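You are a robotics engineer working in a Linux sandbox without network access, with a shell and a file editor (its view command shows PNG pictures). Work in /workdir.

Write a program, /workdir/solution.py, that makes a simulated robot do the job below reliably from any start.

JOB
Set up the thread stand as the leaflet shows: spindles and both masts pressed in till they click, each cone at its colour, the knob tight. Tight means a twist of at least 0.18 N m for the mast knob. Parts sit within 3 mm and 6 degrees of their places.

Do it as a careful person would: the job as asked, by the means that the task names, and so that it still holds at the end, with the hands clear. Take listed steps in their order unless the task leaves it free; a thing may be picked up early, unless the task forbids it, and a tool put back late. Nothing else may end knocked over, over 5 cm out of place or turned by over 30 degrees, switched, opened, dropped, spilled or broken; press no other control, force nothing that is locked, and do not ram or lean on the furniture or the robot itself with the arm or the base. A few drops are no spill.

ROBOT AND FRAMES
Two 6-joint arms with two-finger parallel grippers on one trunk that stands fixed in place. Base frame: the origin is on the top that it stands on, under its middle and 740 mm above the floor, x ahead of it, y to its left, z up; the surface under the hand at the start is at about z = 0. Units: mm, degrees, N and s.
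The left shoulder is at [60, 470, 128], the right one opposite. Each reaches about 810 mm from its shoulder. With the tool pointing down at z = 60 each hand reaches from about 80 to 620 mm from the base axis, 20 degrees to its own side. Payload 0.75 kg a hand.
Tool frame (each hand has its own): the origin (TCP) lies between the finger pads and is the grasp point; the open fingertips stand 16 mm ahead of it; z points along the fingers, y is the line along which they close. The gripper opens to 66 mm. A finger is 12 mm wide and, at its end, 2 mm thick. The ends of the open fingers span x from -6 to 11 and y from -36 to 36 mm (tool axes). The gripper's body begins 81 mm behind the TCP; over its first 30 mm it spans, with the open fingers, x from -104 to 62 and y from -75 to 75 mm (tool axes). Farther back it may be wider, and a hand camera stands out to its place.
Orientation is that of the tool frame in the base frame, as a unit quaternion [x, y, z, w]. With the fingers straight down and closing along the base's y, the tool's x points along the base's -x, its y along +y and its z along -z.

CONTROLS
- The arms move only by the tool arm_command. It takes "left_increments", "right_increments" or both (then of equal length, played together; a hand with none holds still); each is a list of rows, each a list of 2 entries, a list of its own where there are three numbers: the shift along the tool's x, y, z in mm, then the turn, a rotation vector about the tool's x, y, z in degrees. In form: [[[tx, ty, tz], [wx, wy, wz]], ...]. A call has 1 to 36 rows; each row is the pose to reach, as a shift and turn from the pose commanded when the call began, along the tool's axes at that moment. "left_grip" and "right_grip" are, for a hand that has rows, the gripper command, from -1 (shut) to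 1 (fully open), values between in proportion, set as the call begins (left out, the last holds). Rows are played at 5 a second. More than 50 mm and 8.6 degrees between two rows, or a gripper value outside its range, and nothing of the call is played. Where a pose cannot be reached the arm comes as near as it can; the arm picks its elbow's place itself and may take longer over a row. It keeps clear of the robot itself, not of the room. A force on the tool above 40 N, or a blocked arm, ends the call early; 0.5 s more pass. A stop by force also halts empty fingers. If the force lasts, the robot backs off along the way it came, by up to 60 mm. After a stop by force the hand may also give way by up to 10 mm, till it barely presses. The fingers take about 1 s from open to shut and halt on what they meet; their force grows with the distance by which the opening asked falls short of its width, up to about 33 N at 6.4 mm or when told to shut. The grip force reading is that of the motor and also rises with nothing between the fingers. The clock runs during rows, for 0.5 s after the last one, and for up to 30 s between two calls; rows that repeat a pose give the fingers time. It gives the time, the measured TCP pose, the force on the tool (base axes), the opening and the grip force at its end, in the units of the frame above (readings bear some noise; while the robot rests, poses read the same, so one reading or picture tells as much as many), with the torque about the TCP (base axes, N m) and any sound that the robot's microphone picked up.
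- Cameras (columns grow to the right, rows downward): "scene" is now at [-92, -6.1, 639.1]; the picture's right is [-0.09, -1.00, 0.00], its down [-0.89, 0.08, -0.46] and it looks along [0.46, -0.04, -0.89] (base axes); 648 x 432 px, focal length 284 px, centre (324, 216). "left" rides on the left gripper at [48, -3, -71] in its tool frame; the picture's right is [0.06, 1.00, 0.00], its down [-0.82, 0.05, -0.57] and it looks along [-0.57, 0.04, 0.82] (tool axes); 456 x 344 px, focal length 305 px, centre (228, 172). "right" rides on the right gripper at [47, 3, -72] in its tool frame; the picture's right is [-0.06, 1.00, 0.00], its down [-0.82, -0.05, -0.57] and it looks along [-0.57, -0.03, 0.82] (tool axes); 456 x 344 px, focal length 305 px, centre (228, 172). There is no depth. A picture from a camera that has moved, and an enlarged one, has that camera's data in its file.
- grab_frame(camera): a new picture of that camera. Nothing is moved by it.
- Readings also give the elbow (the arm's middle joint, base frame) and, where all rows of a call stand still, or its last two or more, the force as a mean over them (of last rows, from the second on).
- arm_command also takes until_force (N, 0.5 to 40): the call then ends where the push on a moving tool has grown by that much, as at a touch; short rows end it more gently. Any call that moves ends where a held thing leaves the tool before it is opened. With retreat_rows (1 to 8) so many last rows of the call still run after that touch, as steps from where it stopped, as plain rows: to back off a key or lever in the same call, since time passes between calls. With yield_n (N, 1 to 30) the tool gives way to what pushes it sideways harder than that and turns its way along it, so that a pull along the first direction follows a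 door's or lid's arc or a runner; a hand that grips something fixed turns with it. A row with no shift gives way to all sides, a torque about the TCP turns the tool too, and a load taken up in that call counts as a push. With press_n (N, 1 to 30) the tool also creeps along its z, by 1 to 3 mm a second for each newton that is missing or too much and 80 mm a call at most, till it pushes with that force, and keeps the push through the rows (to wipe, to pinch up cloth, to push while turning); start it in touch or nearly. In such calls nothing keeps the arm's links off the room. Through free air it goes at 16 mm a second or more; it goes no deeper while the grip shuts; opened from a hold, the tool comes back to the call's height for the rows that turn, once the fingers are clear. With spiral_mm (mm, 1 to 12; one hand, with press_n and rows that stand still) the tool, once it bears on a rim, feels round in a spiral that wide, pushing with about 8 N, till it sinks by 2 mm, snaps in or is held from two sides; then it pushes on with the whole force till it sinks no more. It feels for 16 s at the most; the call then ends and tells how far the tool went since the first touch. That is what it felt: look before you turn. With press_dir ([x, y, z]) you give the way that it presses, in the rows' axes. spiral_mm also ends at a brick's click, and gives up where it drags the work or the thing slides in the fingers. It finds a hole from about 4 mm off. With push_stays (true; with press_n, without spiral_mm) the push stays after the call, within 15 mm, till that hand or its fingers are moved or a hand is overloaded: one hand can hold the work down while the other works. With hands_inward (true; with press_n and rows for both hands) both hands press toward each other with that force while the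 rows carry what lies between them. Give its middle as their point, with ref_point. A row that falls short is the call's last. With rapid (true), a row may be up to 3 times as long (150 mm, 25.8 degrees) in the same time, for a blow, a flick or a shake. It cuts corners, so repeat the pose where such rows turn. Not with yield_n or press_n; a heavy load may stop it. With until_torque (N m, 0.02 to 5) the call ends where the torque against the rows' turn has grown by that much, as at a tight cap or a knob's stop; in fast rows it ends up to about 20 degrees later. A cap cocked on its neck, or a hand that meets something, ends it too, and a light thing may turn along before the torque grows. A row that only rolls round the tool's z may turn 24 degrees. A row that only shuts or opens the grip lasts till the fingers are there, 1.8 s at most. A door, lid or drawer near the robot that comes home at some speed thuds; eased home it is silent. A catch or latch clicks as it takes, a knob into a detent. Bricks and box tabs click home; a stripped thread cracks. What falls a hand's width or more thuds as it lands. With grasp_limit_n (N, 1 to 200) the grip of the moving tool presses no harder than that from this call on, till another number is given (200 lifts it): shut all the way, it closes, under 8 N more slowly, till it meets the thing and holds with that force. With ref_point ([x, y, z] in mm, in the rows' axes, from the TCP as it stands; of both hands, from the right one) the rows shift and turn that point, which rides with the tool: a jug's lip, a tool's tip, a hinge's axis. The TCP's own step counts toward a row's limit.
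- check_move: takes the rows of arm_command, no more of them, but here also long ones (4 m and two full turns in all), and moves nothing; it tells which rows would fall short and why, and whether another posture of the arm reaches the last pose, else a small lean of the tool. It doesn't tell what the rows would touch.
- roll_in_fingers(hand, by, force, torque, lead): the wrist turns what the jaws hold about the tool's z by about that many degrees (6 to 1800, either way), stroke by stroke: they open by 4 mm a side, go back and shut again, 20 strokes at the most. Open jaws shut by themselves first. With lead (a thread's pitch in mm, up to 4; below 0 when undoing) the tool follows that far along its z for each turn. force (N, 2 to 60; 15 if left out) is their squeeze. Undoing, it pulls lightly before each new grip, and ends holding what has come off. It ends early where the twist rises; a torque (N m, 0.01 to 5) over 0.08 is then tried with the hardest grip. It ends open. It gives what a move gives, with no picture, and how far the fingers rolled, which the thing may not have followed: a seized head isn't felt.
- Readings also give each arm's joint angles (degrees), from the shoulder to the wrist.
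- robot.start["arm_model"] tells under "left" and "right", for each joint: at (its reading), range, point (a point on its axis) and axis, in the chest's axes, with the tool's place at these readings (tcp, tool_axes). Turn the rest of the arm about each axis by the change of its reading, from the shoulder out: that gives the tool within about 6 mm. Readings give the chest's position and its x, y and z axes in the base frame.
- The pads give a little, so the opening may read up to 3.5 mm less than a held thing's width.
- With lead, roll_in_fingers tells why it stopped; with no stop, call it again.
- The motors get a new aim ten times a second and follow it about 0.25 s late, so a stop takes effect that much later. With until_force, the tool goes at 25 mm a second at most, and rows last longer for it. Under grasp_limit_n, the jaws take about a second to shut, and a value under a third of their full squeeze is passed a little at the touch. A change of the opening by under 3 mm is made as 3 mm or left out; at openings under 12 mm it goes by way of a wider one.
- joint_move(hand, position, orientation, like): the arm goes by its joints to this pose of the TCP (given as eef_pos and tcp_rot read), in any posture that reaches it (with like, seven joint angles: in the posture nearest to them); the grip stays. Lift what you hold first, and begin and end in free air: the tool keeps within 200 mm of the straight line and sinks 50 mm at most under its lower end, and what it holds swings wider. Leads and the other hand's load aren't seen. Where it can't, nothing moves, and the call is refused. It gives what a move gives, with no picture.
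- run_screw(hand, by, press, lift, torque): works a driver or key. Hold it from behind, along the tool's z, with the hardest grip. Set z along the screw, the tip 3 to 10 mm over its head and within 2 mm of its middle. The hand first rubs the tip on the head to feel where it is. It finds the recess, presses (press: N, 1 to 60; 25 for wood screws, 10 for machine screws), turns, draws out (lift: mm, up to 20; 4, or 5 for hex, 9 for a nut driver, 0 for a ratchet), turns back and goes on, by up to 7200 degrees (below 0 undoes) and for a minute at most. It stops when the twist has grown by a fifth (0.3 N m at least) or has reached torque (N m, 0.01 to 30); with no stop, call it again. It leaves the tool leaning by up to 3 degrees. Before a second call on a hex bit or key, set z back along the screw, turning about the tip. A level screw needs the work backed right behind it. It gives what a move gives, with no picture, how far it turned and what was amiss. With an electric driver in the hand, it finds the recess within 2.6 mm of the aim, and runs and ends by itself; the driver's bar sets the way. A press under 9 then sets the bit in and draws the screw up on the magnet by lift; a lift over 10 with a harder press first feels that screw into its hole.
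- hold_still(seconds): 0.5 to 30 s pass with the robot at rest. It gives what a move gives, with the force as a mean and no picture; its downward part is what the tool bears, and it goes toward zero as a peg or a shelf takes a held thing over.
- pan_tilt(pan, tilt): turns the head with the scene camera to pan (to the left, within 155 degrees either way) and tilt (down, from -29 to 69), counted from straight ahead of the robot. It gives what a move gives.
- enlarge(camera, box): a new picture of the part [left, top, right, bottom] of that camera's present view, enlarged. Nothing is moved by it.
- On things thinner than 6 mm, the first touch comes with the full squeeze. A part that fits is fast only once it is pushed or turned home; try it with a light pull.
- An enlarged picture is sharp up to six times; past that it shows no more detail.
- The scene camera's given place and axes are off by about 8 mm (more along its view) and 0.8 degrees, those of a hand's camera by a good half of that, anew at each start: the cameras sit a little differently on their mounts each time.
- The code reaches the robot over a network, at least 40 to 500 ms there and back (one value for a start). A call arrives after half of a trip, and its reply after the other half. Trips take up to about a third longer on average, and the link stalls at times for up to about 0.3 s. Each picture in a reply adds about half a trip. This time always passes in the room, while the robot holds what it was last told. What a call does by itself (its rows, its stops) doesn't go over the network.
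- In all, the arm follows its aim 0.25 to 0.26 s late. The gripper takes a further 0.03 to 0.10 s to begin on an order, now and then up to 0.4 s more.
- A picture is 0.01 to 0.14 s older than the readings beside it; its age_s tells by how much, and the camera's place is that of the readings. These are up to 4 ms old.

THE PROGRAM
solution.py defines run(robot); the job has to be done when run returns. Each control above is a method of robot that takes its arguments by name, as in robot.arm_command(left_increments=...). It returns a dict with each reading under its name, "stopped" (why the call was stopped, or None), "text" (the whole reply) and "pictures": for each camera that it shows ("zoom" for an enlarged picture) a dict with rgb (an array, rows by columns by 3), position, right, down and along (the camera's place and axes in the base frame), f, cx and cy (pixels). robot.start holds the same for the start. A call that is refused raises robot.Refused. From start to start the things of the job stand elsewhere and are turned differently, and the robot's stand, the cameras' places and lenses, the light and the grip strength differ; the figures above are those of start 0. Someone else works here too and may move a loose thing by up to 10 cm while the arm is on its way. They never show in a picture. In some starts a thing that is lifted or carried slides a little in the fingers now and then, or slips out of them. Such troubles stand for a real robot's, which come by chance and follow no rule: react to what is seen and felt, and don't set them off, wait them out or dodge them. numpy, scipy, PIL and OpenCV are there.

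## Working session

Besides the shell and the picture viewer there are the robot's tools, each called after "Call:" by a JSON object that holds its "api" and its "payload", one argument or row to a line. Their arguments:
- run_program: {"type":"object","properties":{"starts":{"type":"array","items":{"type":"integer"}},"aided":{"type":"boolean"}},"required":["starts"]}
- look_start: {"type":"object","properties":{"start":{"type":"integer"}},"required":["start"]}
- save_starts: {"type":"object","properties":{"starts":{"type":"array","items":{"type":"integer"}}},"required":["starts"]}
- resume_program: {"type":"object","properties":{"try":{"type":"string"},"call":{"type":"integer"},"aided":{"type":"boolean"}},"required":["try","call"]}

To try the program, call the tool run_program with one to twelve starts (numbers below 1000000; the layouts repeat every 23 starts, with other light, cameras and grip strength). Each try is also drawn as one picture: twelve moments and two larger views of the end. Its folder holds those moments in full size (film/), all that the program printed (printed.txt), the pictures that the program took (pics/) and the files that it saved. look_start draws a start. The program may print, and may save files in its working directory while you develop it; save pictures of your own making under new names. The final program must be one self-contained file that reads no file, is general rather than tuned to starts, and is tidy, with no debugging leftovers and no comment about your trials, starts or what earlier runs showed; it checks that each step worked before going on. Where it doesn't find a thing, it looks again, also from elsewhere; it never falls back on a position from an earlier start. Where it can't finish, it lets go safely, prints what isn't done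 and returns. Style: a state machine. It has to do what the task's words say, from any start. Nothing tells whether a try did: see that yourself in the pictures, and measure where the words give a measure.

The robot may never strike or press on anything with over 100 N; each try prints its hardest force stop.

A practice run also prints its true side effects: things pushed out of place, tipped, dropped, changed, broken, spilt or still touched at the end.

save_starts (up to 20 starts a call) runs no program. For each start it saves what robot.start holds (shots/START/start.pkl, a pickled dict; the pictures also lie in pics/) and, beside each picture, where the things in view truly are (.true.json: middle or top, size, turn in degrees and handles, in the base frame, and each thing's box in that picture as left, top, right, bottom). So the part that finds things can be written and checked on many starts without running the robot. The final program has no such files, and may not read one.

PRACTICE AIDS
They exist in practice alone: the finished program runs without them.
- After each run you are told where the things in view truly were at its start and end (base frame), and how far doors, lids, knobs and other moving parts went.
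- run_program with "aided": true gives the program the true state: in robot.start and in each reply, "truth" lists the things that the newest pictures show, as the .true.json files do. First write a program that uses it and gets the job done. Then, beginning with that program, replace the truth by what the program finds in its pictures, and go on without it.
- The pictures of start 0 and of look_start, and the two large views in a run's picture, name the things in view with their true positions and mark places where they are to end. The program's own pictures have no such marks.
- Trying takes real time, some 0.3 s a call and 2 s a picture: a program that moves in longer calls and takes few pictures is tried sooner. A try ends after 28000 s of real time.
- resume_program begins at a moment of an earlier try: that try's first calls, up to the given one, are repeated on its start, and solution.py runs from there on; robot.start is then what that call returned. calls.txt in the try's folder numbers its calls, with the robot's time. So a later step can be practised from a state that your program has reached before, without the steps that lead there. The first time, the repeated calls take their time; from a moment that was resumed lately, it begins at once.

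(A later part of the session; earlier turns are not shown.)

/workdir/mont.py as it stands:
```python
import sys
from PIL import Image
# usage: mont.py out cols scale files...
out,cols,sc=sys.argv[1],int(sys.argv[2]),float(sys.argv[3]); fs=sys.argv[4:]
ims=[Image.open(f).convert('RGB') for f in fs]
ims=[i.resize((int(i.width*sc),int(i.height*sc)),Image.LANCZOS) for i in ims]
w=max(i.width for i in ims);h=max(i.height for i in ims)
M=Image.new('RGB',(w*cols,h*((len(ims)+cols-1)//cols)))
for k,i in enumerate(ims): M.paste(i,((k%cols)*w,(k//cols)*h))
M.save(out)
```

```bash
cd /workdir && cat src/f_world.py src/i_dev.py
```

```text
# ---------------------------------------------------------------- what is where

# The robot's own fixed parts: the camera's pole and the two shoulders.
ROBOT = Kind("robot", None, (rod(55, 0, 15), rod(42, 0, 700, x=-5), *[
    solid for x, y, _ in SHOULDER.values()
    for solid in (rod(108, 0, 22, x, y), rod(72, 0, 85, x, y), rod(55, 0, 170, x, y))]))

CELL = 3.0
GRID = np.stack(np.meshgrid(np.arange(-60, 780, CELL), np.arange(-630, 630, CELL), indexing="ij"), -1)


def level(z):
    """The grid of cells over the table, at height z."""
    return np.dstack([GRID, np.full(GRID.shape[:2], float(z))])


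def cells(points):
    index = np.clip(np.round((points[..., :2] - GRID[0, 0]) / CELL), 0, np.array(GRID.shape[:2]) - 1).astype(int)
    return index[..., 0], index[..., 1]


def outside(solid, points):
    """How far points lie outside a solid, seen from above."""
    x, y, half_x, half_y, radius = solid[:5]
    return norm(np.maximum(np.abs(points[..., :2] - (x, y)) - (half_x, half_y), 0)) - radius


@dataclass(eq=False)
class Thing:
    kind: Kind
    pose: np.ndarray
    colour: str = None
    slot: tuple = None      # its place in the rack
    seat: float = None      # where along the base it has been fitted
    home: bool = False      # whether it has been pressed home or tightened there

    def __str__(self):
        return f"{self.colour} cone" if self.kind is CONE else self.kind.name

    def same(self, other):
        return self is other or (other is not None and self.slot is not None and self.slot == other.slot)

    def share(self, view, colour):
        """How much of the thing's body has this colour in a view; NaN if it is out of view."""
        x, y, half_x, half_y, radius, bottom, top = self.kind.patch
        inner = skin((x, y, 0.6 * half_x, 0.6 * half_y, 0.6 * radius, bottom, top), 6.0)
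        seen, hit = view.shows(colour, apply(self.pose, inner))
        return hit.sum() / seen.sum() if seen.mean() > 0.3 else np.nan

    def is_gone(self, view):
        return self.kind.patch is not None and self.share(view, "table") > 0.6

    def hide_in(self, view):
        for solid in self.kind.solids:
            points = apply(self.pose, skin(solid))
            view.hide(points, points[:, 2].max() - 2)


def candidates(view, kind, colour, count, taken):
    """The likeliest poses of a thing of this colour standing on the table, with their scores."""
    heights = np.linspace(*kind.patch[-2:], 3)
    body = np.mean([view.shows(colour, level(z))[1] for z in heights], 0).astype("f4")
    table = np.max([view.shows("table", level(z))[1] for z in (0, *heights[1:])], 0).astype("f4")
    body[taken] = 0
    half = int((norm(np.array(kind.patch[2:4])) + kind.patch[4] + 25) / CELL)
    around = np.dstack(np.mgrid[-half:half + 1, -half:half + 1]) * CELL
    yaws = [0.0] if kind.patch[4] else np.arange(0, 180, 4) * DEG
    scores = []
    for yaw in yaws:
        away = outside(kind.patch, around @ rot_z(yaw)[:2, :2])
        within, halo = (away <= 0).astype("f4"), ((away > 8) & (away < 20)).astype("f4")
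        share = [cv2.filter2D(image, -1, kernel / kernel.sum(), borderType=cv2.BORDER_CONSTANT)
                 for image, kernel in ((body, within), (table, halo))]
        scores.append(share[0] * share[1])
    score, yaw, found = np.max(scores, 0), np.take(yaws, np.argmax(scores, 0)), []
    for _ in range(count):
        best = np.unravel_index(score.argmax(), score.shape)
        found.append((flat(*GRID[best], yaw[best]), score[best]))
        score[footprint(found[-1][0], [kind.patch], 25)] = 0
    return found


def footprint(T, solids, margin):
    """The cells that these solids cover at pose T."""
    mask = np.zeros(GRID.shape[:2], "u1")
    for solid in solids:
        cv2.fillConvexPoly(mask, cv2.convexHull(np.c_[cells(apply(T, skin(solid)))[::-1]].astype("i4")), 1)
    return distance_to(mask) <= margin


def distance_to(mask):
    return cv2.distanceTransform((mask == 0).astype("u1"), cv2.DIST_L2, 5) * CELL


def fit_standing(view, kind, guess, shift=6.0, slack=0.0):
    """Fits a thing that stands on the table; slack allows for an uncalibrated camera."""
    yaws = {BASE: (0, 180), EXTENSION: (0, 22, 45, 67)}.get(kind, (0,))
    loose = spread(shift, 12 * slack, DEG * slack, 0.2 if kind is EXTENSION else 0.05 * bool(kind.sides))
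    return max((Fit([view], kind.shape, guess @ flat(0, 0, yaw * DEG), loose) for yaw in yaws),
               key=lambda fit: fit.quality)


class World:
    """The things on the table as last seen, the parts fitted so far, and where there is room."""

    WANTED = [(BAR, "black", 1), *[(CONE, colour, 1) for colour in SEATS],
              (HOLDER, "black", 4), (KNOB, "red", 1), (EXTENSION, "black", 1)]

    def __init__(self):
        self.base = self.rack = None
        self.loose, self.fitted, self.slots = [], [], None
        self.bare = self.wall_distance = None

    def racked(self):
        return [Thing(kind, self.rack.pose @ pose((x, 0, z)), slot=(kind, x, z)) for kind, x, z in self.slots]

    def things(self):
        return [self.base, self.rack, *self.racked(), *self.loose, *self.fitted]

    def obstacles(self, without=None):
        return Obstacles([t for t in self.things() if not t.same(without)], self.wall_distance)

    def take(self, thing):
        self.slots = [slot for slot in self.slots if slot != thing.slot]
        self.loose = [t for t in self.loose if t is not thing]
        self.bare |= footprint(thing.pose, thing.kind.solids, 10) & (thing.slot is None)
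        thing.slot = None

    def put(self, thing):
        (self.loose if thing.seat is None else self.fitted).append(thing)

    def move_base(self, T):
        for thing in self.fitted:
            thing.pose = T @ inv(self.base.pose) @ thing.pose
        self.base.pose = T

    def survey(self, view):
        """Finds everything in a picture of the whole table."""
        self.find_base(view)
        self.find_rack(view)
        self.bare = view.shows("table", level(0))[1]
        if self.wall_distance is None:
            self.find_walls(view)
        self.find_loose(view)

    def find_base(self, view):
        if self.base:
            for thing in self.fitted:
                thing.hide_in(view)
            fit = Fit([view], base_shape, self.base.pose, spread(5, yaw=0.03))
            view.cover[:] = -np.inf
            if fit.quality > 0.6:
                if norm(fit.pose - self.base.pose)[:2].max() > 3:
                    self.move_base(fit.pose)
                return
        guess, score = candidates(view, BASE, "white", 1, self.taken([]))[0]
        fit = fit_standing(view, BASE, guess, slack=not self.base)
        log("base", score, fit.quality, fit.pose[:3, 3])  #DEV
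        if score < 0.3 or fit.quality < 0.4:
            raise Setback("the base was not found")
        self.base = self.base or Thing(BASE, np.eye(4), "white")
        self.move_base(flat(*view.on_plane(view.project(apply(fit.pose, UP * 20)), 20)[:2], yaw_of(fit.pose)))

    def find_rack(self, view):
        guess, score = candidates(view, RACK, "wood", 1, self.taken([self.base]))[0]
        if score < 0.4:
            if self.rack is None:
                raise Setback("the rack was not found")
            return
        ways = [fit_standing(view, RACK, guess).pose @ flat(0, 0, yaw) for yaw in (0, np.pi)]
        if self.rack is None:
            self.slots = list(RACK_SLOTS)
            _, x, z = RACK_SLOTS[-1]
            merits = [search(view, mast_shape, T @ pose((x, 0, z)), (8, 8, 0, 0, 0, 0), step=1.5)[1] for T in ways]
            log("rack ways", merits)  #DEV
        else:
            merits = [T[:3, 0] @ self.rack.pose[:3, 0] for T in ways]
        self.rack = Thing(RACK, ways[np.argmax(merits)], "wood")

    def find_walls(self, view):
        """Whatever is pale and large beyond the parts is a wall or the leaflet's stand."""
        pale = view.shows("white", level(0))[1] & (GRID[..., 0] > 380) & (GRID[..., 1] > -250)
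        pale &= ~footprint(self.base.pose, BASE.solids, 35)
        pale = distance_to(distance_to(~pale) > 18) <= 18
        pale = distance_to(distance_to(pale) > 70) > 70
        self.wall_distance = distance_to(np.maximum.accumulate(pale, 0))

    def taken(self, things):
        return np.any([footprint(t.pose, t.kind.solids, 5) for t in (Thing(ROBOT, np.eye(4)), *things)], 0)

    def find_loose(self, view):
        """Brings the loose parts up to date; one that is not seen stays unless its place is bare."""
        found, taken = [], self.taken([self.base, self.rack])
        for kind, colour, count in self.WANTED:
            count -= sum(t.kind is kind and t.colour == colour for t in self.fitted)
            seen = []
            for guess, score in candidates(view, kind, colour, count + 1, taken) if count else ():
                fit = fit_standing(view, kind, guess)
                if score > (0.62 if colour == "black" else 0.3) and fit.quality > 0.45:
                    seen.append((score * fit.quality, Thing(kind, fit.pose, colour)))
            log("   seen", kind.name, colour, [(round(float(s), 2), t.pose[:2, 3].round().tolist()) for s, t in seen])  #DEV
            seen = [thing for _, thing in sorted(seen, key=lambda s: -s[0])]
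            seen += [t for t in self.loose if t.kind is kind and t.colour == colour and not t.is_gone(view)
                     and all(gap(t.pose, other.pose) > 35 for other in seen)]
            found += seen[:count]
            taken |= self.taken(seen[:count])
        self.loose = found


class Obstacles:
    """Tells how far points are from the robot's fixed parts, the walls and some things."""

    LEAN = 0.4      # the leaflet leans back, which leaves more room higher up

    def __init__(self, things, wall_distance):
        self.wall_distance = wall_distance
        solids = [(t.pose @ pose((x, y, (bottom + top) / 2)), (half_x, half_y, (top - bottom) / 2), radius)
                  for t in (Thing(ROBOT, np.eye(4)), *things)
                  for x, y, half_x, half_y, radius, bottom, top in t.kind.solids]
        self.frames, self.half, self.radius = (np.array(column, "f4") for column in zip(*solids))
        self.extent = (np.abs(self.frames[:, :3, :3]) @ self.half[..., None])[..., 0] + self.radius[:, None]

    def clearance(self, points, enough=50.0):
        low, high = points.min(0), points.max(0)
        near = (np.abs(self.frames[:, :3, 3] - (low + high) / 2) < self.extent + (high - low) / 2 + enough).all(1)
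        frames, half = self.frames[near], self.half[near, None]
        d = np.maximum(np.abs((points.astype("f4") - frames[:, None, :3, 3]) @ frames[:, :3, :3]) - half, 0)
        side = np.hypot(d[..., 0], d[..., 1]) - self.radius[near, None]
        solids = np.where(d[..., 2] > 0, np.hypot(np.maximum(side, 0), d[..., 2]), side).min(initial=enough)
        return min(solids, self.wall_distance[cells(points - points[:, 2:] * (self.LEAN, 0, 0))].min() - 3)
import os, pickle  #DEV
DEV_SETBACKS = 3  #DEV
TRACE = []  #DEV
KINDS = {k.name: k for k in ORDER + (BASE, RACK, ROBOT)}  #DEV
class _P(pickle.Pickler):  #DEV
    def persistent_id(self, o): return ("kind", o.name) if isinstance(o, Kind) else ("obj", type(o).__name__, o.__dict__, id(o)) if type(o).__name__ in ("Thing", "World", "Carry", "Pull", "Calibration") else None  #DEV
class _U(pickle.Unpickler):  #DEV
    memo_ = None  #DEV
    def persistent_load(self, p):  #DEV
        if p[0] == "kind": return KINDS[p[1]]  #DEV
        self.memo_ = self.memo_ or {}  #DEV
        if p[3] not in self.memo_: o = object.__new__(globals()[p[1]]); o.__dict__.update(p[2]); self.memo_[p[3]] = o  #DEV
        return self.memo_[p[3]]  #DEV
def dump(job, state):  #DEV
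    n = getattr(job.rig, "calls", 0); log("== #%d %s t=%.0f" % (n, state.__name__, job.rig.reading["time"]))  #DEV
    if state.__name__ in ("choose", "make_room", "calibrate"): return  #DEV
    os.makedirs("st", exist_ok=True); pickle.dump(TRACE, open("trace.pkl", "wb"))  #DEV
    d = {k: v for k, v in job.__dict__.items() if k not in ("rig", "overview")}  #DEV
    with open("st/%04d.pkl" % n, "wb") as f: _P(f).dump((state.__name__, d, job.rig.calibration, {h: a.aim for h, a in job.rig.arms.items()}, n))  #DEV
def resume(robot):  #DEV
    if not os.path.exists("/workdir/resume.pkl") or robot.start["time"] == 0: return False  #DEV
    Calibration.__init__ = lambda *a: None; job = Job(robot)  #DEV
    name, d, job.rig.calibration, aims, job.rig.calls = _U(open("/workdir/resume.pkl", "rb")).load()  #DEV
    job.__dict__.update(d)  #DEV
    for h in HANDS: job.rig.arms[h].aim = aims[h]  #DEV
    job.run(getattr(job, name)); return True  #DEV
def note(tag, view, shape, guess, fit):  #DEV
    d = twist(inv(guess) @ fit.pose) / np.r_[1, 1, 1, DEG, DEG, DEG]  #DEV
    log("   #%d %s q=%.2f n=%d" % (view.number, tag, fit.quality, fit.count), "d", d.round(1), "at", fit.pose[:3, 3].round(1))  #DEV
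    if LOG is None: return  #DEV
    os.makedirs("dbg", exist_ok=True); img = view.rgb.copy()  #DEV
    img[view.cover > 0] //= np.array([1, 1, 2], "u1")  #DEV
    for T, col in ((guess, (0, 255, 255)), (fit.pose, (255, 0, 0))):  #DEV
        for p in outline_in(view, shape, T)[1]: cv2.circle(img, (int((p[0] - .5) * 16), int((p[1] - .5) * 16)), 13, col, -1, cv2.LINE_AA, 4)  #DEV
    cv2.putText(img, "%d %s %.2f" % (view.number, tag, fit.quality), (4, 16), 0, .55, (255, 255, 0), 1)  #DEV
    cv2.imwrite("dbg/%04d_%s.jpg" % (view.number, tag), img[..., ::-1])  #DEV
    np.savez_compressed("dbg/%04d_%s.npz" % (view.number, tag), pose=view.pose, cover=view.cover, guess=guess, fit=fit.pose)  #DEV
```

```bash
cd /workdir && cat src/g_plan.py
```

```text
# ---------------------------------------------------------------- planning hand moves

WALL_Y = 505.0                      # a wall stands close behind the left shoulder
SHOULDER_ROOM = 116.0               # the controller keeps the hand this far from its shoulder
PARK = {"left": tool_down((330, 440, 300), -10 * DEG), "right": tool_down((300, -450, 290), 10 * DEG)}
CRUISE = 135.0                      # long ways are taken at a height that clears any loose part
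HOVER = 14.0                        # how far above its place a carried part waits for a last look
HEADINGS = np.arange(24) * 15 * DEG
TILTS = np.array([0, 10, 20, -15, 30, -30, 40, -40, 50]) * DEG


def clearance(hand, T, opening, obstacles, load=None):
    """How near the arm comes to anything with its tool at T; far below zero if it cannot be there."""
    q = inverse(hand, T)
    if joint_margin(q) < 0:
        return -100.0
    corner, elbow, wrist, _ = links(hand, q)
    if corner[1] > WALL_Y:
        return -100.0
    points = apply(T, hand_points(round(opening)))
    if load is not None:
        points = np.vstack([points, apply(T, load)])
    forearm = obstacles.clearance(np.linspace(elbow, wrist, 10), 90) - 38
    rail = apply(T, skin(RAIL))
    shoulder = (norm(rail[:, :2] - SHOULDER[hand][:2]) + np.maximum(rail[:, 2] - 200, 0)).min() - SHOULDER_ROOM
    return min(obstacles.clearance(points), forearm, shoulder, 3 * points[:, 2].min() + 4)


def strain(hand, T):
    """A cost for joints near the ends of their ranges."""
    room = joint_room(inverse(hand, T)) / DEG
    return float(np.sum(np.maximum(1 - room / (20, 10, 30, 40, 20, 50, 12), 0) ** 2 * (1, 1, 3, 1, 1, 1, 2)))


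def find_route(hand, A, B, opening, obstacles, load=None, margin=16.0):
    """Poses to pass through from A to B that keep clear of everything; a load stays upright."""
    ends = [(T, clearance(hand, T, opening, obstacles, load)) for T in (A, B)]

    def needed(T):
        return min(margin, *[start - 1.5 + 0.15 * norm(T[:3, 3] - end[:3, 3]) for end, start in ends])

    def passable(P, Q):
        poses = between(P, Q, np.linspace(0, 1, int(effort(P, Q) / 16) + 2))
        joints = [inverse(hand, T) for T in poses]
        if any(q is None for q in joints) or np.abs(np.diff(joints, axis=0)).max() > 25 * DEG:
            return False
        order = np.argsort(np.arange(len(poses)) * 0.618 % 1)[::-1]
        return all(clearance(hand, poses[i], opening, obstacles, load) >= needed(poses[i]) for i in order)

    def ways_up(T):
        ways = [shifted(T, UP * rise) for rise in (20, 45, 80, 130, 190)]
        return [T] + list(itertools.takewhile(lambda P: passable(T, P), ways))

    def cost(ends):
        lowest = [apply(T, [TIPS] if load is None else load)[:, 2].min() for T in ends]
        return length([A, *ends, B]) + min(gap(A, B), 300) / 100 * np.maximum(CRUISE - np.array(lowest), 0).sum()

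    starts, goals = ways_up(A), ways_up(B)
    for P, Q in sorted(itertools.product(starts, goals), key=cost):
        if passable(P, Q):
            return [P] * (P is not A) + [Q] + [B] * (Q is not B)
    random = np.random.default_rng(0)
    trees = [[[A, P] for P in starts[-2:]], [[B, Q] for Q in goals[-2:]]]
    for attempt in range(400):
        middle = between(A, B, [random.uniform()])[0]
        scatter = min(40 + 2 * attempt, 160)
        R = rot_z(random.uniform(-np.pi, np.pi) * min(0.2 + attempt / 40, 1)) @ middle[:3, :3]
        if load is None and attempt % 2:
            R = tool_down((0, 0, 0), heading_of(pose(R=R)))[:3, :3]
        via = pose([*(middle[:2, 3] + random.normal(0, scatter, 2)), random.uniform(150, 370)], R)
        if clearance(hand, via, opening, obstacles, load) < margin:
            continue
        joined = []
        for tree in trees:
            nearest = sorted(tree, key=lambda way: length(way + [via]))[:4]
            joined.append(next((way for way in nearest if passable(way[-1], via)), None))
            if joined[-1]:
                tree.append(joined[-1] + [via])
        if all(joined):
            return joined[0][1:] + [via] + joined[1][::-1]
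    raise Setback(f"the {hand} hand found no clear way")


def length(poses):
    return sum(effort(P, Q) for P, Q in zip(poses, poses[1:]))


def holding(kind, spin, tilt):
    """The tool's pose in a part's frame when it holds the part."""
    T = tool_down((0, 0, 0), spin, tilt)
    return shifted(T, UP * kind.grip - apply(T, PAD))


def wide_for(kind):
    return min(kind.width + 20, 62)


def backed(T, by):
    """The tool drawn back along its own axis."""
    return T @ pose((0, 0, -by))


def stand_off(kind):
    """How far the hand stays back from a part to look at it."""
    return kind.height - kind.grip + 28


def best_spin(hand, kind, P, tilt, rise, obstacles, extra=None):
    """The best way round to hold a part at P, open, back off and be higher by rise; (cost, spin)."""
    best = (np.inf, None)
    if norm(P[:2, 3] - SHOULDER[hand][:2]) > 605 + 200 * abs(np.sin(tilt)):
        return best
    for spin in np.arange(kind.sides) * 2 * np.pi / kind.sides if kind.sides else HEADINGS:
        T = P @ holding(kind, spin, tilt)
        poses = [T, backed(T, stand_off(kind)), shifted(T, UP * rise)]
        if min(joint_margin(inverse(hand, S)) for S in poses) < 2 * DEG:
            continue
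        cost = max(strain(hand, S) for S in poses) + (extra(T) if extra else 0)
        if cost < best[0]:
            room = min(clearance(hand, S, wide_for(kind), obstacles) for S in poses)
            cost += max(1 - room / 20, 0) ** 2 * 3 if room > 4 else np.inf
            best = min(best, (cost, spin), key=lambda b: b[0])
    return best


@dataclass
class Carry:
    """One hand takes a thing and sets it down at goal: on the stand at seat, else on the table."""

    thing: Thing
    goal: np.ndarray
    seat: float
    hand: str
    tilt: float
    pick_spin: float
    place_spin: float
    cost: float

    def rise_at_pick(self):
        return 35 if self.thing.slot else 20

    def rise_at_goal(self):
        return HOVER + (0 if self.seat is None else self.thing.kind.entry - self.thing.kind.seat)


def plan_carry(thing, goal, seat, obstacles):
    """The best way for one hand to carry a thing to goal; None if there is none."""
    kind, best = thing.kind, None
    for tilt, hand in itertools.product(TILTS[np.abs(TILTS) <= kind.tilt + 1e-6], HANDS):
        carry = Carry(thing, goal, seat, hand, tilt, 0, 0, (tilt / (30 * DEG)) ** 2)
        if best and best.cost < carry.cost:
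            continue
        cost, carry.place_spin = best_spin(hand, kind, goal, tilt, carry.rise_at_goal(), obstacles)
        if cost < np.inf:
            roll = inverse(hand, goal @ holding(kind, carry.place_spin, tilt))[5]
            more, carry.pick_spin = best_spin(hand, kind, thing.pose, tilt, carry.rise_at_pick(), obstacles,
                                              lambda T: 0.05 * abs(inverse(hand, T)[5] - roll))
            carry.cost += cost + more
            if carry.cost < (best.cost if best else np.inf):
                best = carry
    return best


def plan_press(point, obstacles, preferred):
    """The best hand and tool pose to press straight down on a point with the fingertips."""
    options = []
    for hand, tilt, heading in itertools.product(HANDS, TILTS[:3], HEADINGS):
        T = tool_down((0, 0, 0), heading, tilt)
        T = shifted(T, point - apply(T, TIPS))
        above = shifted(T, UP * 14)
        if joint_margin(inverse(hand, above)) > 2 * DEG and joint_margin(inverse(hand, T)) > 2 * DEG:
            out = T[:2, 3] - SHOULDER[hand][:2]
            askew = abs(wrap(heading - np.arctan2(out[1], out[0])))
            cost = strain(hand, above) + (tilt / (20 * DEG)) ** 2 + 0.2 * askew + (hand != preferred)
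            options.append((cost, hand, T))
    for _, hand, T in sorted(options, key=lambda option: option[0]):
        if clearance(hand, T, 20, obstacles) > 7:
            return hand, T
    raise Setback("no hand can press there")


def plan_looks(hand, targets, obstacles, count, margin):
    """Tool poses, as unlike each other as may be, from which the hand's camera sees the targets."""
    random, options = np.random.default_rng(1), []
    for _ in range(400):
        T = tool_down((0, 0, 0), random.uniform(-np.pi, np.pi), random.uniform(-20, 35) * DEG)
        sight = np.array([48, 0, -71]) + np.array([-0.42, 0, 0.91]) * random.uniform(210, 330)
        T = shifted(T, targets[random.integers(len(targets))] - apply(T, sight))
        q = inverse(hand, T)
        if joint_margin(q) > 10 * DEG and abs(q[5]) < 125 * DEG and clearance(hand, T, 66, obstacles) > margin:
            options.append((q, T))
    if not options:
        return []
    joints = np.array([q for q, _ in options]) * (2, 1, 1, 1, 1, 0.5)
    chosen = [norm(joints - joints.mean(0)).argmin()]
    while len(chosen) < min(count, len(options)):
        chosen.append(np.min([norm(joints - joints[i]) for i in chosen], 0).argmax())
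    return [options[i][1] for i in chosen[:1] + sorted(chosen[1:], key=lambda i: joints[i, 5])]


# ---------------------------------------------------------------- planning the job

ORDER = (SPINDLE, HOLDER, CONE, MAST, EXTENSION, BAR, KNOB)


def seats_for(kind):
    return list(SEATS.values()) if kind in ORDER[:3] else [0.0]


def seated(kind, base, seat):
    return base @ pose((seat, 0, kind.seat))


def obstacles_when(world, thing, base):
    """The obstacles there will be when it is this part's turn, with the base at this pose."""
    turn_of = ORDER.index(thing.kind)
    fitted = [Thing(kind, seated(kind, base, seat)) for kind in ORDER[:turn_of] for seat in seats_for(kind)]
    fitted += [Thing(t.kind, seated(t.kind, base, t.seat)) for t in world.fitted if t.kind is thing.kind]
    waiting = [t for t in world.racked() + world.loose if ORDER.index(t.kind) >= turn_of and not t.same(thing)]
    return fitted + [Thing(BASE, base), world.rack], waiting


def can_be_fitted(world, thing, at, base):
    """Whether one hand will be able to take a part from at straight to its place."""
    stand, waiting = obstacles_when(world, thing, base)
    seat = max(free_seats(world, thing), key=lambda x: norm(apply(base, (x, 0, 0)) - SHOULDER["right"]))
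    obstacles = Obstacles(stand + waiting, world.wall_distance)
    carry = plan_carry(Thing(thing.kind, at), seated(thing.kind, base, seat), seat, obstacles)
    return carry is not None and carry.cost < 5


def spots_for(world, thing, keep_out):
    """Poses on the bare table with room for a part all round."""
    blocked = ~(world.bare | footprint(thing.pose, thing.kind.solids, 30))
    blocked = distance_to(distance_to(~blocked) > 5) <= 5
    blocked |= keep_out | (world.wall_distance < 40) | (GRID[..., 0] < 10) | (np.abs(GRID[..., 1]) > 540)
    for other in [Thing(ROBOT, np.eye(4))] + world.things():
        if not other.same(thing):
            blocked |= footprint(other.pose, other.kind.solids, 8)
    room = distance_to(blocked)
    _, _, half_x, half_y, radius = thing.kind.solids[0][:5]
    points = GRID[::5, ::5].reshape(-1, 2)
    spine = np.linspace(-half_x, half_x, 21)[:, None] if thing.kind is BAR else np.zeros((1, 1))
    for yaw in np.arange(0, 180, 15) * DEG if thing.kind.sides else (0.0,):
        spare = room[cells(points[:, None] + spine * rot_z(yaw)[:2, 0])].min(1) - 1.3 * half_y - radius
        for point, extra in zip(points[spare > 10], spare[spare > 10]):
            yield flat(*point, yaw), extra


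def plan_set_aside(world, thing, base, keep_out, only_useful=False):
    """A carry to a spot on the table from which the part can be fitted when its turn comes."""
    seat = SEATS[thing.colour] if thing.kind is CONE else 0.0
    stand = Thing(BASE, base)
    takers = [hand for hand in HANDS if norm(apply(base, (seat, 0, 0))[:2] - SHOULDER[hand][:2]) < 590] or HANDS
    givers = [hand for hand in HANDS if norm(thing.pose[:2, 3] - SHOULDER[hand][:2]) < 660] or HANDS

    def cost(spot):
        T, spare = spot
        reach = {hand: norm(T[:2, 3] - SHOULDER[hand][:2]) for hand in HANDS}
        far = sum(min(max(reach[hand] - 500, 280 - reach[hand], 0) for hand in hands) for hands in (givers, takers))
        return (far / 40 + max(35 - spare, 0) / 12 + gap(T, thing.pose) / 400
                + max(elbow_room(thing.kind) + 15 - distance_from_row(stand.pose, T), 0) / 8)

    obstacles, tried, fallback = world.obstacles(thing), [], None
    for T, _ in sorted(spots_for(world, thing, keep_out), key=cost):
        if len(tried) < 40 and all(gap(T, S) + 100 * abs(wrap(yaw_of(T) - yaw_of(S), np.pi)) > 35 for S in tried):
            tried.append(T)
            carry = plan_carry(thing, T, None, obstacles)
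            if carry and carry.cost < 5:
                if can_be_fitted(world, thing, T, base):
                    return carry
                fallback = fallback or carry
    return None if only_useful else fallback


def distance_from_row(base, T):
    return outside(block(145, 0, 0, 0), apply(inv(base), T[:3, 3]))


def elbow_room(kind):
    """How far a loose part has to be from the row of seats for the hand to get at it."""
    return {BAR: 100, KNOB: 90, CONE: 85}.get(kind, 75)


# ---------------------------------------------------------------- planning where the base goes

GYRATION = 170.0    # how the base's friction resists turning, against sliding
DETOURS = [(1, 0), (1, -25 * DEG), (1, 25 * DEG), (0.5, 0), (0.6, -50 * DEG), (0.6, 50 * DEG)]


def pulled(base, seat, to, steps):
    """The poses that the base passes through when the seat at one end is pulled straight to a point."""
    poses = [base]
    step = (to - apply(base, (seat, 0, 0))[:2]) / steps
    for _ in range(steps):
        lever = poses[-1][:2, 1] * seat / GYRATION
        slide = np.linalg.solve(np.eye(2) + np.outer(lever, lever), step)
        poses.append(flat(*(poses[-1][:2, 3] + slide), yaw_of(poses[-1]) + lever @ slide / GYRATION))
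    return poses


@dataclass
class Pull:
    """A hand grips an end seat of the base, its fingers one behind the other, and slides it."""

    hand: str
    grip: np.ndarray    # the tool's pose in the base's frame
    poses: list         # the base's poses on the way


def plan_pull(base, seat, to, obstacles):
    way = to - apply(base, (seat, 0, 0))[:2]
    poses = pulled(base, seat, to, int(norm(way) / 12) + 1)
    if min(obstacles.fixed.clearance(apply(B, skin(BASE.solids[0]))) for B in poses[1:]) < obstacles.gap:
        return None
    options = []
    for hand, side, tilt in itertools.product(HANDS, (-1, 1), (0, 15 * DEG)):
        T = tool_down((0, 0, 0), np.arctan2(way[1], way[0]) + side * np.pi / 2 - yaw_of(poses[len(poses) // 2]), tilt)
        grip = shifted(T, (seat, 0, SEAT_TOP - 0.5) - apply(T, PAD))
        tools = [backed(poses[0] @ grip, 45), poses[0] @ grip, poses[-1] @ grip, backed(poses[-1] @ grip, 30)]
        if min(joint_margin(inverse(hand, S)) for S in tools) > 6 * DEG:
            options.append((max(strain(hand, S) for S in tools) + 4 * tilt, hand, grip))
    for _, hand, grip in sorted(options, key=lambda option: option[0]):
        if min(clearance(hand, B @ grip, 66, obstacles.tall) for B in poses[::-2] + poses[:1]) > 8:
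            return Pull(hand, grip, poses)
    return None


def workable(base, slack=0.0):
    """Whether the right hand can turn the knob and reach every seat with the base here."""
    reach = norm(apply(base, [(x, 0, 0) for x in (0, -145, 145)])[:, :2] - SHOULDER["right"][:2])
    return (reach[0] < 444 + slack and reach[1:].max() < 582 + slack and norm(base[:2, 3]) > 195 - slack
            and apply(base, skin(BASE.solids[0], 200.0))[:, 0].min() > 10 - slack)


def plan_pulls(base, goal, obstacles):
    """Pulls at the two ends in turn that bring the base near goal; None if they don't."""
    pulls = []
    for _ in range(6):
        errors = {seat: apply(goal, (seat, 0, 0))[:2] - apply(base, (seat, 0, 0))[:2] for seat in (-145.0, 145.0)}
        if max(map(norm, errors.values())) < 25 and workable(base, 6):
            return pulls
        pull = None
        for seat, (share, veer) in itertools.product(sorted(errors, key=lambda x: -norm(errors[x])), DETOURS):
            way = rot_z(veer)[:2, :2] @ errors[seat]
            way *= share * min(1, 130 / (abs(way @ base[:2, 1]) + 1), 200 / (norm(way) + 1))
            if not pull and norm(way) > (8 if (share, veer) == DETOURS[0] else 35):
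                pull = plan_pull(base, seat, apply(base, (seat, 0, 0))[:2] + way, obstacles)
        if not pull:
            return None
        pulls.append(pull)
        base = pull.poses[-1]
    return None


class Move:
    """A plan to bring the base to goal: the pulls, and the loose parts that are in the way."""

    def __init__(self, world, goal):
        self.goal, self.cost = goal, np.inf
        self.fixed = Obstacles([world.rack], world.wall_distance)
        self.tall = Obstacles([world.rack, *world.racked()], world.wall_distance)
        self.gap = min(14, self.fixed.clearance(apply(world.base.pose, skin(BASE.solids[0]))) - 2)
        self.pulls = plan_pulls(world.base.pose, goal, self)
        if self.pulls is None:
            return
        self.poses = [B for pull in self.pulls for B in pull.poses[1:]]
        self.end = self.poses[-1] if self.poses else world.base.pose
        self.in_the_way = [t for t in world.loose if self.is_hindered_by(t, world)]
        self.cost = (sum(0.4 + length(pull.poses) / 400 for pull in self.pulls) + len(self.in_the_way)
                     + working_cost(self.end[None])[0])

    def is_hindered_by(self, thing, world):
        if not self.pulls:
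            return False
        points = apply(thing.pose, skin(thing.kind.solids[0]))
        nearest = [outside(BASE.solids[0], apply(inv(B), points)).min() for B in [world.base.pose] + self.poses]
        if min(nearest[1:]) < min(15, nearest[0] - 2) or distance_from_row(self.end, thing.pose) < elbow_room(thing.kind):
            return True
        alone = Obstacles([thing], world.wall_distance)
        return thing.kind.height > 50 and any(
            clearance(pull.hand, B @ pull.grip, 66, alone) < 8 for pull in self.pulls for B in pull.poses[::2])

    def swept(self):
        return np.any([footprint(B, BASE.solids[:1], 12) for B in self.poses], 0)


def working_cost(bases):
    """For each pose of the base, a cost for the long reaches and hand-overs that it needs."""
    seats = bases[:, None, :2, 3] + np.array(list(SEATS.values()))[:, None] * bases[:, None, :2, 0]
    left, right = (norm(seats - SHOULDER[hand][:2]) for hand in HANDS)
    near_pole = np.maximum(170 - norm(seats).min(1), 0) / 50
    return np.clip((left - 540) / 110, 0, 1).sum(1) * 0.7 + (np.maximum(right - 530, 0) / 70).sum(1) + near_pole


def plan_move(world):
    """The cheapest Move to a pose where the arms can do the whole job."""
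    now = world.base.pose
    goals = np.array([flat(*(SHOULDER["right"][:2] + reach * rot_z(bearing)[:2, 0]), yaw_of(now) + turned)
                      for reach in (440, 425, 410) for bearing in np.arange(40, 82, 2) * DEG
                      for turned in np.arange(-70, 71, 5) * DEG])
    goals = goals[[workable(goal) for goal in goals]]

    def nearest(thing):
        points = apply(thing.pose, skin(thing.kind.solids[0], 20.0))
        return outside(BASE.solids[0], (points - goals[:, None, :3, 3]) @ goals[:, :3, :3]).min(1)
    ends = np.array([(-145, 0, 0, 1), (145, 0, 0, 1)]).T
    costs = working_cost(goals) + norm(((goals - now) @ ends).transpose(0, 2, 1)).sum(1) / 250
    costs += sum(nearest(thing) < 20 for thing in world.loose)
    costs[(nearest(world.rack) < 20) | (nearest(Thing(ROBOT, np.eye(4))) < 20)] = np.inf
    moves = []
    for i in np.argsort(costs)[:np.isfinite(costs).sum()]:
        move = Move(world, goals[i])
        moves += [move] if move.pulls is not None else []
        if len(moves) == 40:
            break
    if not moves:
        raise Setback("there is no way to slide the base within reach")
    return min(moves, key=lambda move: move.cost)


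# ---------------------------------------------------------------- what to do next

def due(world):
    """The kind of part that the leaflet has next; None once all are fitted."""
    return next((kind for kind in ORDER if sum(t.kind is kind for t in world.fitted) < len(seats_for(kind))), None)


def free_seats(world, thing):
    taken = [t.seat for t in world.fitted if t.kind is thing.kind]
    seats = [SEATS[thing.colour]] if thing.kind is CONE else seats_for(thing.kind)
    return [seat for seat in seats if seat not in taken]


def plan_fitting(world, things):
    """A carry that fits one of these parts, or else one that brings it where the other hand can."""
    base, options = world.base.pose, []
    for thing in things:
        shoulder = SHOULDER["left" if thing.pose[1, 3] > 100 else "right"]
        reach, seat = max((norm((apply(base, (x, 0, 0)) - shoulder)[:2]), x) for x in free_seats(world, thing))
        options.append((-round(reach), thing.slot[1] if thing.slot else gap(thing.pose, base), seat, thing))
    options.sort(key=lambda option: option[:2])
    for limit in (5, np.inf):
        for _, _, seat, thing in options:
            obstacles = world.obstacles(thing)
            carry = plan_carry(thing, seated(thing.kind, base, seat), seat, obstacles)
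            if not (carry and carry.cost < limit) and thing.kind.patch:
                carry = plan_set_aside(world, thing, base, False, only_useful=limit < np.inf)
            if carry and carry.cost < limit:
                return carry
    raise Setback(f"no hand can get the {things[0]} to its place")
```

```bash
cd /workdir && cat src/h_job.py; cat dm.py off.py
```

```text
# ---------------------------------------------------------------- the state machine

CLICK_IN = (SPINDLE, MAST, EXTENSION)


class Job:
    """Each state does one step, checks that it worked, and returns the next state."""

    MOST_SETBACKS = 14

    def __init__(self, robot):
        self.rig, self.world = Rig(robot), World()
        self.overview = None        # the latest picture of the whole table
        self.calibrated_at = None   # the base's pose when the arms were last calibrated on it
        self.base_goal = None       # where the base is being slid to
        self.pull = self.carry = None
        self.held = None            # the pose of the carried part in the tool's frame

    def run(self, state):
        setbacks = 0
        while state:
            dump(self, state)  #DEV
            try:
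                state = state()
            except Setback as setback:
                setbacks += 1
                print(f"{state.__name__}: {setback}")
                log("SETBACK", state.__name__, setback)  #DEV
                if setbacks >= DEV_SETBACKS: break  #DEV
                state = None if state == self.finish else self.recover if setbacks < self.MOST_SETBACKS else self.finish
        pickle.dump(TRACE, open("trace.pkl", "wb"))  #DEV
        self.report()

    # ------------------------------------------------------------ states

    def begin(self):
        self.rig.call("pan_tilt", pan=0, tilt=62)
        for hand, arm in self.rig.arms.items():
            arm.swing(PARK[hand], 66)
        return self.survey

    def survey(self):
        for arm in self.rig.arms.values():
            self.park(arm)
        self.overview = self.rig.overview()
        self.world.survey(self.overview)
        if self.calibrated_at is None or not self.world.fitted and effort(self.calibrated_at, self.world.base.pose) > 30:
            return self.calibrate
        return self.choose

    def calibrate(self):
        calibration, world = self.rig.calibration, self.world
        calibration.base_has_moved(world.base.pose)
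        calibration.add(self.overview, Fit([self.overview], base_shape, world.base.pose, spread(5, 12, DEG, 0.03)))
        for arm in self.rig.arms.values():
            self.calibrate_arm(arm, thorough=self.calibrated_at is None)
        log("calibration", calibration.residuals, calibration.x[-3:], *[calibration.offsets(h) / DEG for h in HANDS], *[calibration.x[calibration.MOUNT[h]][:3] for h in HANDS])  #DEV
        self.overview.pose = calibration.camera("scene", self.overview.reported)
        self.calibrated_at = calibration.base()
        world.wall_distance = None
        world.survey(self.overview)
        return self.choose

    def choose(self):
        world = self.world
        unfinished = next((t for t in world.fitted if not t.home), None)
        if unfinished:
            return self.tighten if unfinished.kind is KNOB else self.press
        if due(world) is None:
            return self.finish
        if not world.fitted and (self.base_goal is not None or not workable(world.base.pose, 10)):
            return self.make_room
        parts = [t for t in world.racked() + world.loose if t.kind is due(world)]
        if not parts:
            raise Setback(f"no {due(world).name} is to be seen")
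        self.carry = plan_fitting(world, parts)
        return self.pick

    def make_room(self):
        """Plans the next pull on the base, or first clears a part out of its way."""
        move = None if self.base_goal is None else Move(self.world, self.base_goal)
        if move is None or move.pulls is None:
            move = plan_move(self.world)
        self.base_goal = move.goal if move.pulls else None
        if not move.pulls:
            return self.survey
        if not move.in_the_way:
            self.pull = move.pulls[0]
            return self.haul
        for thing in move.in_the_way:
            self.carry = plan_set_aside(self.world, thing, move.end, move.swept())
            if self.carry:
                return self.pick
        raise Setback(f"there is no room to set the {move.in_the_way[0]} aside")

    def haul(self):
        pull, base, arm = self.pull, self.world.base, self.rig.arms[self.pull.hand]
        self.travel(arm, backed(base.pose @ pull.grip, 45), 66)
        self.sight_base(self.look(arm, base), 8)
        poses = [base.pose @ inv(pull.poses[0]) @ B @ pull.grip for B in pull.poses]
        arm.ease(poses[0], (24, 14, 0), -poses[0][:3, 2])
        if abs(arm.set_opening(0) - 2 * SEAT_RADIUS) > 5:
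            raise Setback("the fingers did not get hold of the base")
        way = (poses[-1] - poses[0])[:3, 3] / gap(poses[-1], poses[0])
        arm.haul(poses[1:], way * (10 + 8 * abs(way @ base.pose[:3, 0])) + UP * 4)
        uncovered = footprint(base.pose, BASE.solids, 15)
        B = poses[-1] @ inv(pull.grip)
        self.world.move_base(shifted(B, (apply(arm.pose(), PAD) - apply(poses[-1], PAD)) * (1, 1, 0)))
        self.world.bare |= uncovered
        arm.set_opening(66)
        arm.glide(backed(arm.pose(), 55))
        self.sight_base(self.look(arm, base), 10, about=apply(arm.pose(), PAD))
        return self.make_room

    def pick(self):
        carry, thing = self.carry, self.carry.thing
        kind, arm, hold = thing.kind, self.rig.arms[carry.hand], holding(thing.kind, 0, carry.tilt)
        log("pick", thing, thing.pose[:3, 3], "to", carry.seat, carry.goal[:3, 3], carry.hand, carry.tilt / DEG, "cost %.1f" % carry.cost)  #DEV
        thing.pose = thing.pose @ flat(0, 0, carry.pick_spin)
        self.travel(arm, backed(thing.pose @ hold, stand_off(kind)), wide_for(kind))
        self.sight_part(arm, thing, 14)
        arm.glide(backed(thing.pose @ hold, stand_off(kind) - 10), backed(thing.pose @ hold, 9), step=10)
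        self.sight_part(arm, thing, 4)
        arm.ease(thing.pose @ hold, (4, 0), -arm.pose()[:3, 2])
        if abs(arm.set_opening(0) - kind.width + 1) > 3.5:
            raise Setback(f"the fingers did not get hold of the {thing}")
        self.held = inv(arm.pose()) @ thing.pose
        log("      held", twist(hold @ self.held) / np.r_[1, 1, 1, DEG, DEG, DEG])  #DEV
        self.held = inv(hold) @ pose(((hold @ self.held)[:3, 3] + (hold @ self.held)[:3, 2] * kind.grip - UP * kind.grip) * (1, 0, 1))
        self.world.take(thing)
        arm.glide(shifted(arm.pose(), UP * carry.rise_at_pick()), step=6)
        return self.place

    def place(self):
        carry, thing = self.carry, self.carry.thing
        kind, arm = thing.kind, self.rig.arms[carry.hand]

        def target():
            goal = carry.goal if carry.seat is None else seated(kind, self.world.base.pose, carry.seat)
            return goal @ flat(0, 0, carry.place_spin) @ inv(self.held)
        self.travel(arm, shifted(target(), UP * carry.rise_at_goal()))
        for _ in range(5):
            view = self.look(arm, self.world.base)
            self.sight_held(arm, view)
            if carry.seat is not None:
                self.sight_base(view, 3)
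            above = shifted(target(), UP * carry.rise_at_goal())
            if effort(arm.pose(), above) < 10 and self.lower(arm, target(), carry.rise_at_goal() - HOVER):
                break
            arm.glide(above, step=6)
        else:
            raise Setback(f"the {thing} does not go into its place")
        arm.relax()
        thing.pose, thing.seat = target() @ self.held, carry.seat
        thing.home = kind not in CLICK_IN + (KNOB,)
        self.held = None
        self.world.put(thing)
        arm.set_opening(wide_for(kind))
        arm.glide(backed(arm.pose(), stand_off(kind) - 8), step=10)
        self.sight_part(arm, thing, 4)  #DEV
        return self.choose

    def press(self):
        thing = next(t for t in self.world.fitted if not t.home)

        def top():
            return apply(seated(thing.kind, self.world.base.pose, thing.seat), UP * (thing.kind.height + 1))
        hand, T = plan_press(top(), self.world.obstacles(thing), self.carry.hand)
        log("press", thing, hand)  #DEV
        arm, planned = self.rig.arms[hand], top()
        self.travel(arm, shifted(T, UP * 14), 0)
        if hand != self.carry.hand:
            self.sight_base(self.look(arm, self.world.base), 3)
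        T = shifted(T, top() - planned)
        arm.ease(T, (8, 4, 0))
        thing.home = arm.press()
        arm.glide(shifted(T, UP * 16), step=6)
        if not thing.home:
            raise Setback(f"the {thing} did not click")
        return self.choose

    def tighten(self):
        knob = self.world.fitted[-1]
        hand = min(HANDS, key=lambda hand: norm(knob.pose[:3, 3] - SHOULDER[hand]))
        arm, out = self.rig.arms[hand], knob.pose[:3, 3] - SHOULDER[hand]
        hold = np.r_[knob.pose[:2, 3], KNOB.seat + 18.5]
        self.travel(arm, tool_down(hold + UP * 20, np.arctan2(out[1], out[0])), 46)
        self.sight_part(arm, knob, 3)
        hold[:2] = knob.pose[:2, 3]
        for _ in range(14):
            arm.roll(-150 * DEG, 23 * DEG)
            arm.ease(tool_down(hold, heading_of(arm.pose())), (2.5, 0))
            if abs(arm.set_opening(0) - KNOB.width + 1) > 3.5:
                raise Setback("the fingers did not get hold of the knob")
            if arm.roll(150 * DEG, 12 * DEG, until_torque=0.15):
                for _ in range(8):
                    arm.roll(arm.aim[5] + DEG, DEG)
                    if arm.aim[5] - arm.read_joints()[5] > 3 * DEG:
                        knob.home = True
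                        break
                arm.relax()
            arm.set_opening(44)
            if knob.home:
                arm.glide(shifted(arm.pose(), UP * 22), step=8)
                return self.choose
            arm.glide(shifted(arm.pose(), UP * 6), step=6)
        raise Setback("the knob does not come tight")

    def recover(self):
        if self.held is not None:
            return None
        for arm in self.rig.arms.values():
            if effort(arm.pose(), PARK[arm.hand]) > 40:
                arm.set_opening(min(max(arm.opening() + 16, 30), 66))
                if clearance(arm.hand, arm.pose(), arm.opening(), self.world.obstacles()) < 12:
                    arm.glide(backed(arm.pose(), 45), step=10)
        return self.survey

    def finish(self):
        for arm in self.rig.arms.values():
            self.park(arm)
        return None

    def report(self):
        undone = [f"{len(seats_for(kind)) - done} x {kind.name}" for kind in ORDER
                  if (done := sum(t.kind is kind and t.home for t in self.world.fitted)) < len(seats_for(kind))]
        print("Not done: " + ", ".join(undone) if undone else "The thread stand is set up.")

    # ------------------------------------------------------------ moving

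    def park(self, arm):
        if effort(arm.pose(), PARK[arm.hand]) > 40:
            self.travel(arm, PARK[arm.hand], parking=True)

    def travel(self, arm, T, opening=None, parking=False, margin=16.0):
        """Takes a hand to T by a clear way, with the other one parked."""
        if not parking:
            self.park(next(other for other in self.rig.arms.values() if other is not arm))
        carrying = self.held is not None and arm.hand == self.carry.hand
        load = apply(self.held, self.carry.thing.kind.skin) if carrying else None
        widest = max(arm.opening(), opening or 0)
        route = find_route(arm.hand, arm.pose(), T, widest, self.world.obstacles(), load, margin)
        arm.glide(*route, step=28 if carrying else 36, opening=opening)

    def lower(self, arm, T, entry):
        """Lowers the held part to T; tells whether it got there. It enters its place so far above."""
        arm.ease(T, (entry + 8, entry + 3))
        height, stride = arm.pose()[2, 3] - T[2, 3], 8
        while height > 2 or stride == 8:
            before, wanted = height, max(height - stride, -1)
            arm.ease(T, [wanted])
            height = arm.pose()[2, 3] - T[2, 3]
            if stride == 5 and before - height < 1.2:
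                return height < (min(5, entry / 2) or 5)
            stride = 25 if height - wanted < 2.5 else 5
        return True

    # ------------------------------------------------------------ looking

    def look(self, arm, at):
        view = arm.look()
        for thing in self.world.things():
            if not thing.same(at):
                thing.hide_in(view)
        return view

    def calibrate_arm(self, arm, thorough):
        calibration, base, views = self.rig.calibration, self.world.base, []
        targets = apply(base.pose, [(x, 0, SEAT_TOP) for x in (-110, -50, 0, 50, 110)])
        for T in plan_looks(arm.hand, targets, self.world.obstacles(), 7 if thorough else 3, 35):
            self.travel(arm, T, 66, margin=32)
            view = self.look(arm, base)
            swing = np.array([0, 0, 0, 11, 11, 9]) * DEG * (1 if thorough else 0.3)
            guess, _ = search(view, base_shape, base.pose, swing, about=view.pose, step=5)
            fit = Fit([view], base_shape, guess, spread(10, 15, 3 * DEG, 3 * DEG), reaches=(16, 12, 8, 5, 3, 2, 2))
            note("calib", view, base_shape, base.pose, fit)  #DEV
            views.append(view)
            if fit.quality > 0.55 and fit.count > 60:
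                calibration.add(view, fit)
                self.world.move_base(calibration.base())
        if thorough:
            view = views[0]
            view.rgb, view.blurred, view.pose = np.max([v.rgb for v in views], 0), {}, calibration.mount(arm.hand)
            view.cover[:] = -np.inf
            guess, _ = search(view, open_fingers_shape, np.eye(4), (9, 9, 9, 0, 0, 0), step=4)
            fit = Fit([view], open_fingers_shape, guess, spread(3, 3, 0.5 * DEG, 0.5 * DEG))
            note("fingers", view, open_fingers_shape, np.eye(4), fit)  #DEV
            if fit.quality > 0.5:
                calibration.add(view, fit, of_base=False)
                self.world.move_base(calibration.base())

    def sight_base(self, view, span, about=None):
        base = self.world.base
        if len(outline_in(view, base_shape, base.pose)[0]) < 30:
            return
        pivot = base.pose if about is None else pose((*about[:2], 0))
        guess, _ = search(view, base_shape, base.pose, (span, span, 0, 0, 0, span * 0.01 * (about is not None)), pivot)
        fit = Fit([view], base_shape, guess, spread(span, yaw=span / 200))
        note("base", view, base_shape, base.pose, fit)  #DEV
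        if fit.quality < 0.45:
            raise Setback("the base is not where it was")
        self.world.move_base(fit.pose)

    def sight_part(self, arm, thing, span):
        kind, view = thing.kind, self.look(arm, thing)
        yaw = span * {BAR: 0.004, MAST: 0.005, EXTENSION: 0.025}.get(kind, 0)
        guess, _ = search(view, kind.shape, thing.pose, (span, span, 0, 0, 0, yaw))
        fit = Fit([view], kind.shape, guess, spread(3, 0.5, 0.3 * DEG, yaw, kind.grip))
        note(kind.name.split()[-1], view, kind.shape, thing.pose, fit)  #DEV
        if fit.quality < 0.45:
            if thing.seat is not None: return  #DEV
            raise Setback(f"the {thing} is not where it was")
        if thing.seat is not None and span == 4: return  #DEV
        middle = apply(fit.pose, UP * kind.grip)
        thing.pose = flat(*middle[:2], yaw_of(fit.pose), thing.pose[2, 3])

    def sight_held(self, arm, view):
        kind = self.carry.thing.kind
        guess = arm.pose() @ self.held
        fit = Fit([view], kind.shape, guess, spread((1.5, 0.7), 1.5, (0.7 * DEG, 2 * DEG), 0.01 * bool(kind.sides), kind.grip))
        note("held_" + kind.name.split()[-1], view, kind.shape, guess, fit)  #DEV
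        if fit.quality > 0.5:
            self.held = inv(arm.pose()) @ fit.pose
        view.hide(apply(arm.pose() @ self.held, kind.skin))


def run(robot):
    if resume(robot): return  #DEV
    job = Job(robot)
    job.run(job.begin)
"""dm.py run cols scale numbers/prefixes... -> view/m.png"""
import sys,glob,subprocess
run=sorted(glob.glob('runs/'+sys.argv[1]+'*'))[-1] if '_' not in sys.argv[1] else 'runs/'+sys.argv[1]
fs=[]
for a in sys.argv[4:]:
    n,_,t=a.partition('_'); fs+=sorted(glob.glob(f'{run}/dbg/{int(n):04d}_{t}*.jpg'))
subprocess.run(['python3','mont.py','view/m.png',sys.argv[2],sys.argv[3]]+fs)
"""offline: load the program's modules"""
import glob as _g
from tl import scatter,loadpic,save,pickle,glob,json,os
__name__='offline'
for _f in sorted(_g.glob('/workdir/src/[a-z]_*.py')): exec(compile(open(_f).read(),_f,'exec'))
def draw(v,shape,T,img=None,col=(255,0,0),k=1):
    img=cv2.resize(v.rgb,None,fx=k,fy=k,interpolation=cv2.INTER_CUBIC) if img is None else img
    for p in outline_in(v,shape,T)[1]*k: cv2.circle(img,(int((p[0]-.5)*16),int((p[1]-.5)*16)),13,col,-1,cv2.LINE_AA,4)
    return img
def start(s): return pickle.load(open(f'/workdir/shots/{s}/start.pkl','rb'))
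def truth(s): return json.load(open(f'/workdir/shots/{s}/pics/000_scene.true.json'))['things']

def dbgview(run,name,f=None):
    """the View of dbg/<name>.npz, with its raw picture"""
    d=np.load(glob.glob(f'/workdir/runs/{run}/dbg/{name}*.npz')[0]); best=None
    for j in glob.glob(f'/workdir/runs/{run}/pics/*_[lr]*.json'):
        p=json.load(open(j)); e=np.linalg.norm(np.array(p['position'])-d['pose'][:3,3])
        if e<60:
            img=cv2.imread(glob.glob(f'/workdir/runs/{run}/dbg/{name}*.jpg')[0]); raw=cv2.imread(j.replace('.json','.png'))
            e=np.median(np.abs(img[...,1].astype(int)-raw[...,1]))+np.abs(img[...,1].astype(int)-raw[...,1]).mean()
            if best is None or e<best[0]: best=(e,j)
    v=View(loadpic(best[1].replace('.json','.png')),'left' if 'left' in best[1] else 'right'); v.pose=d['pose']
    return v,d
```

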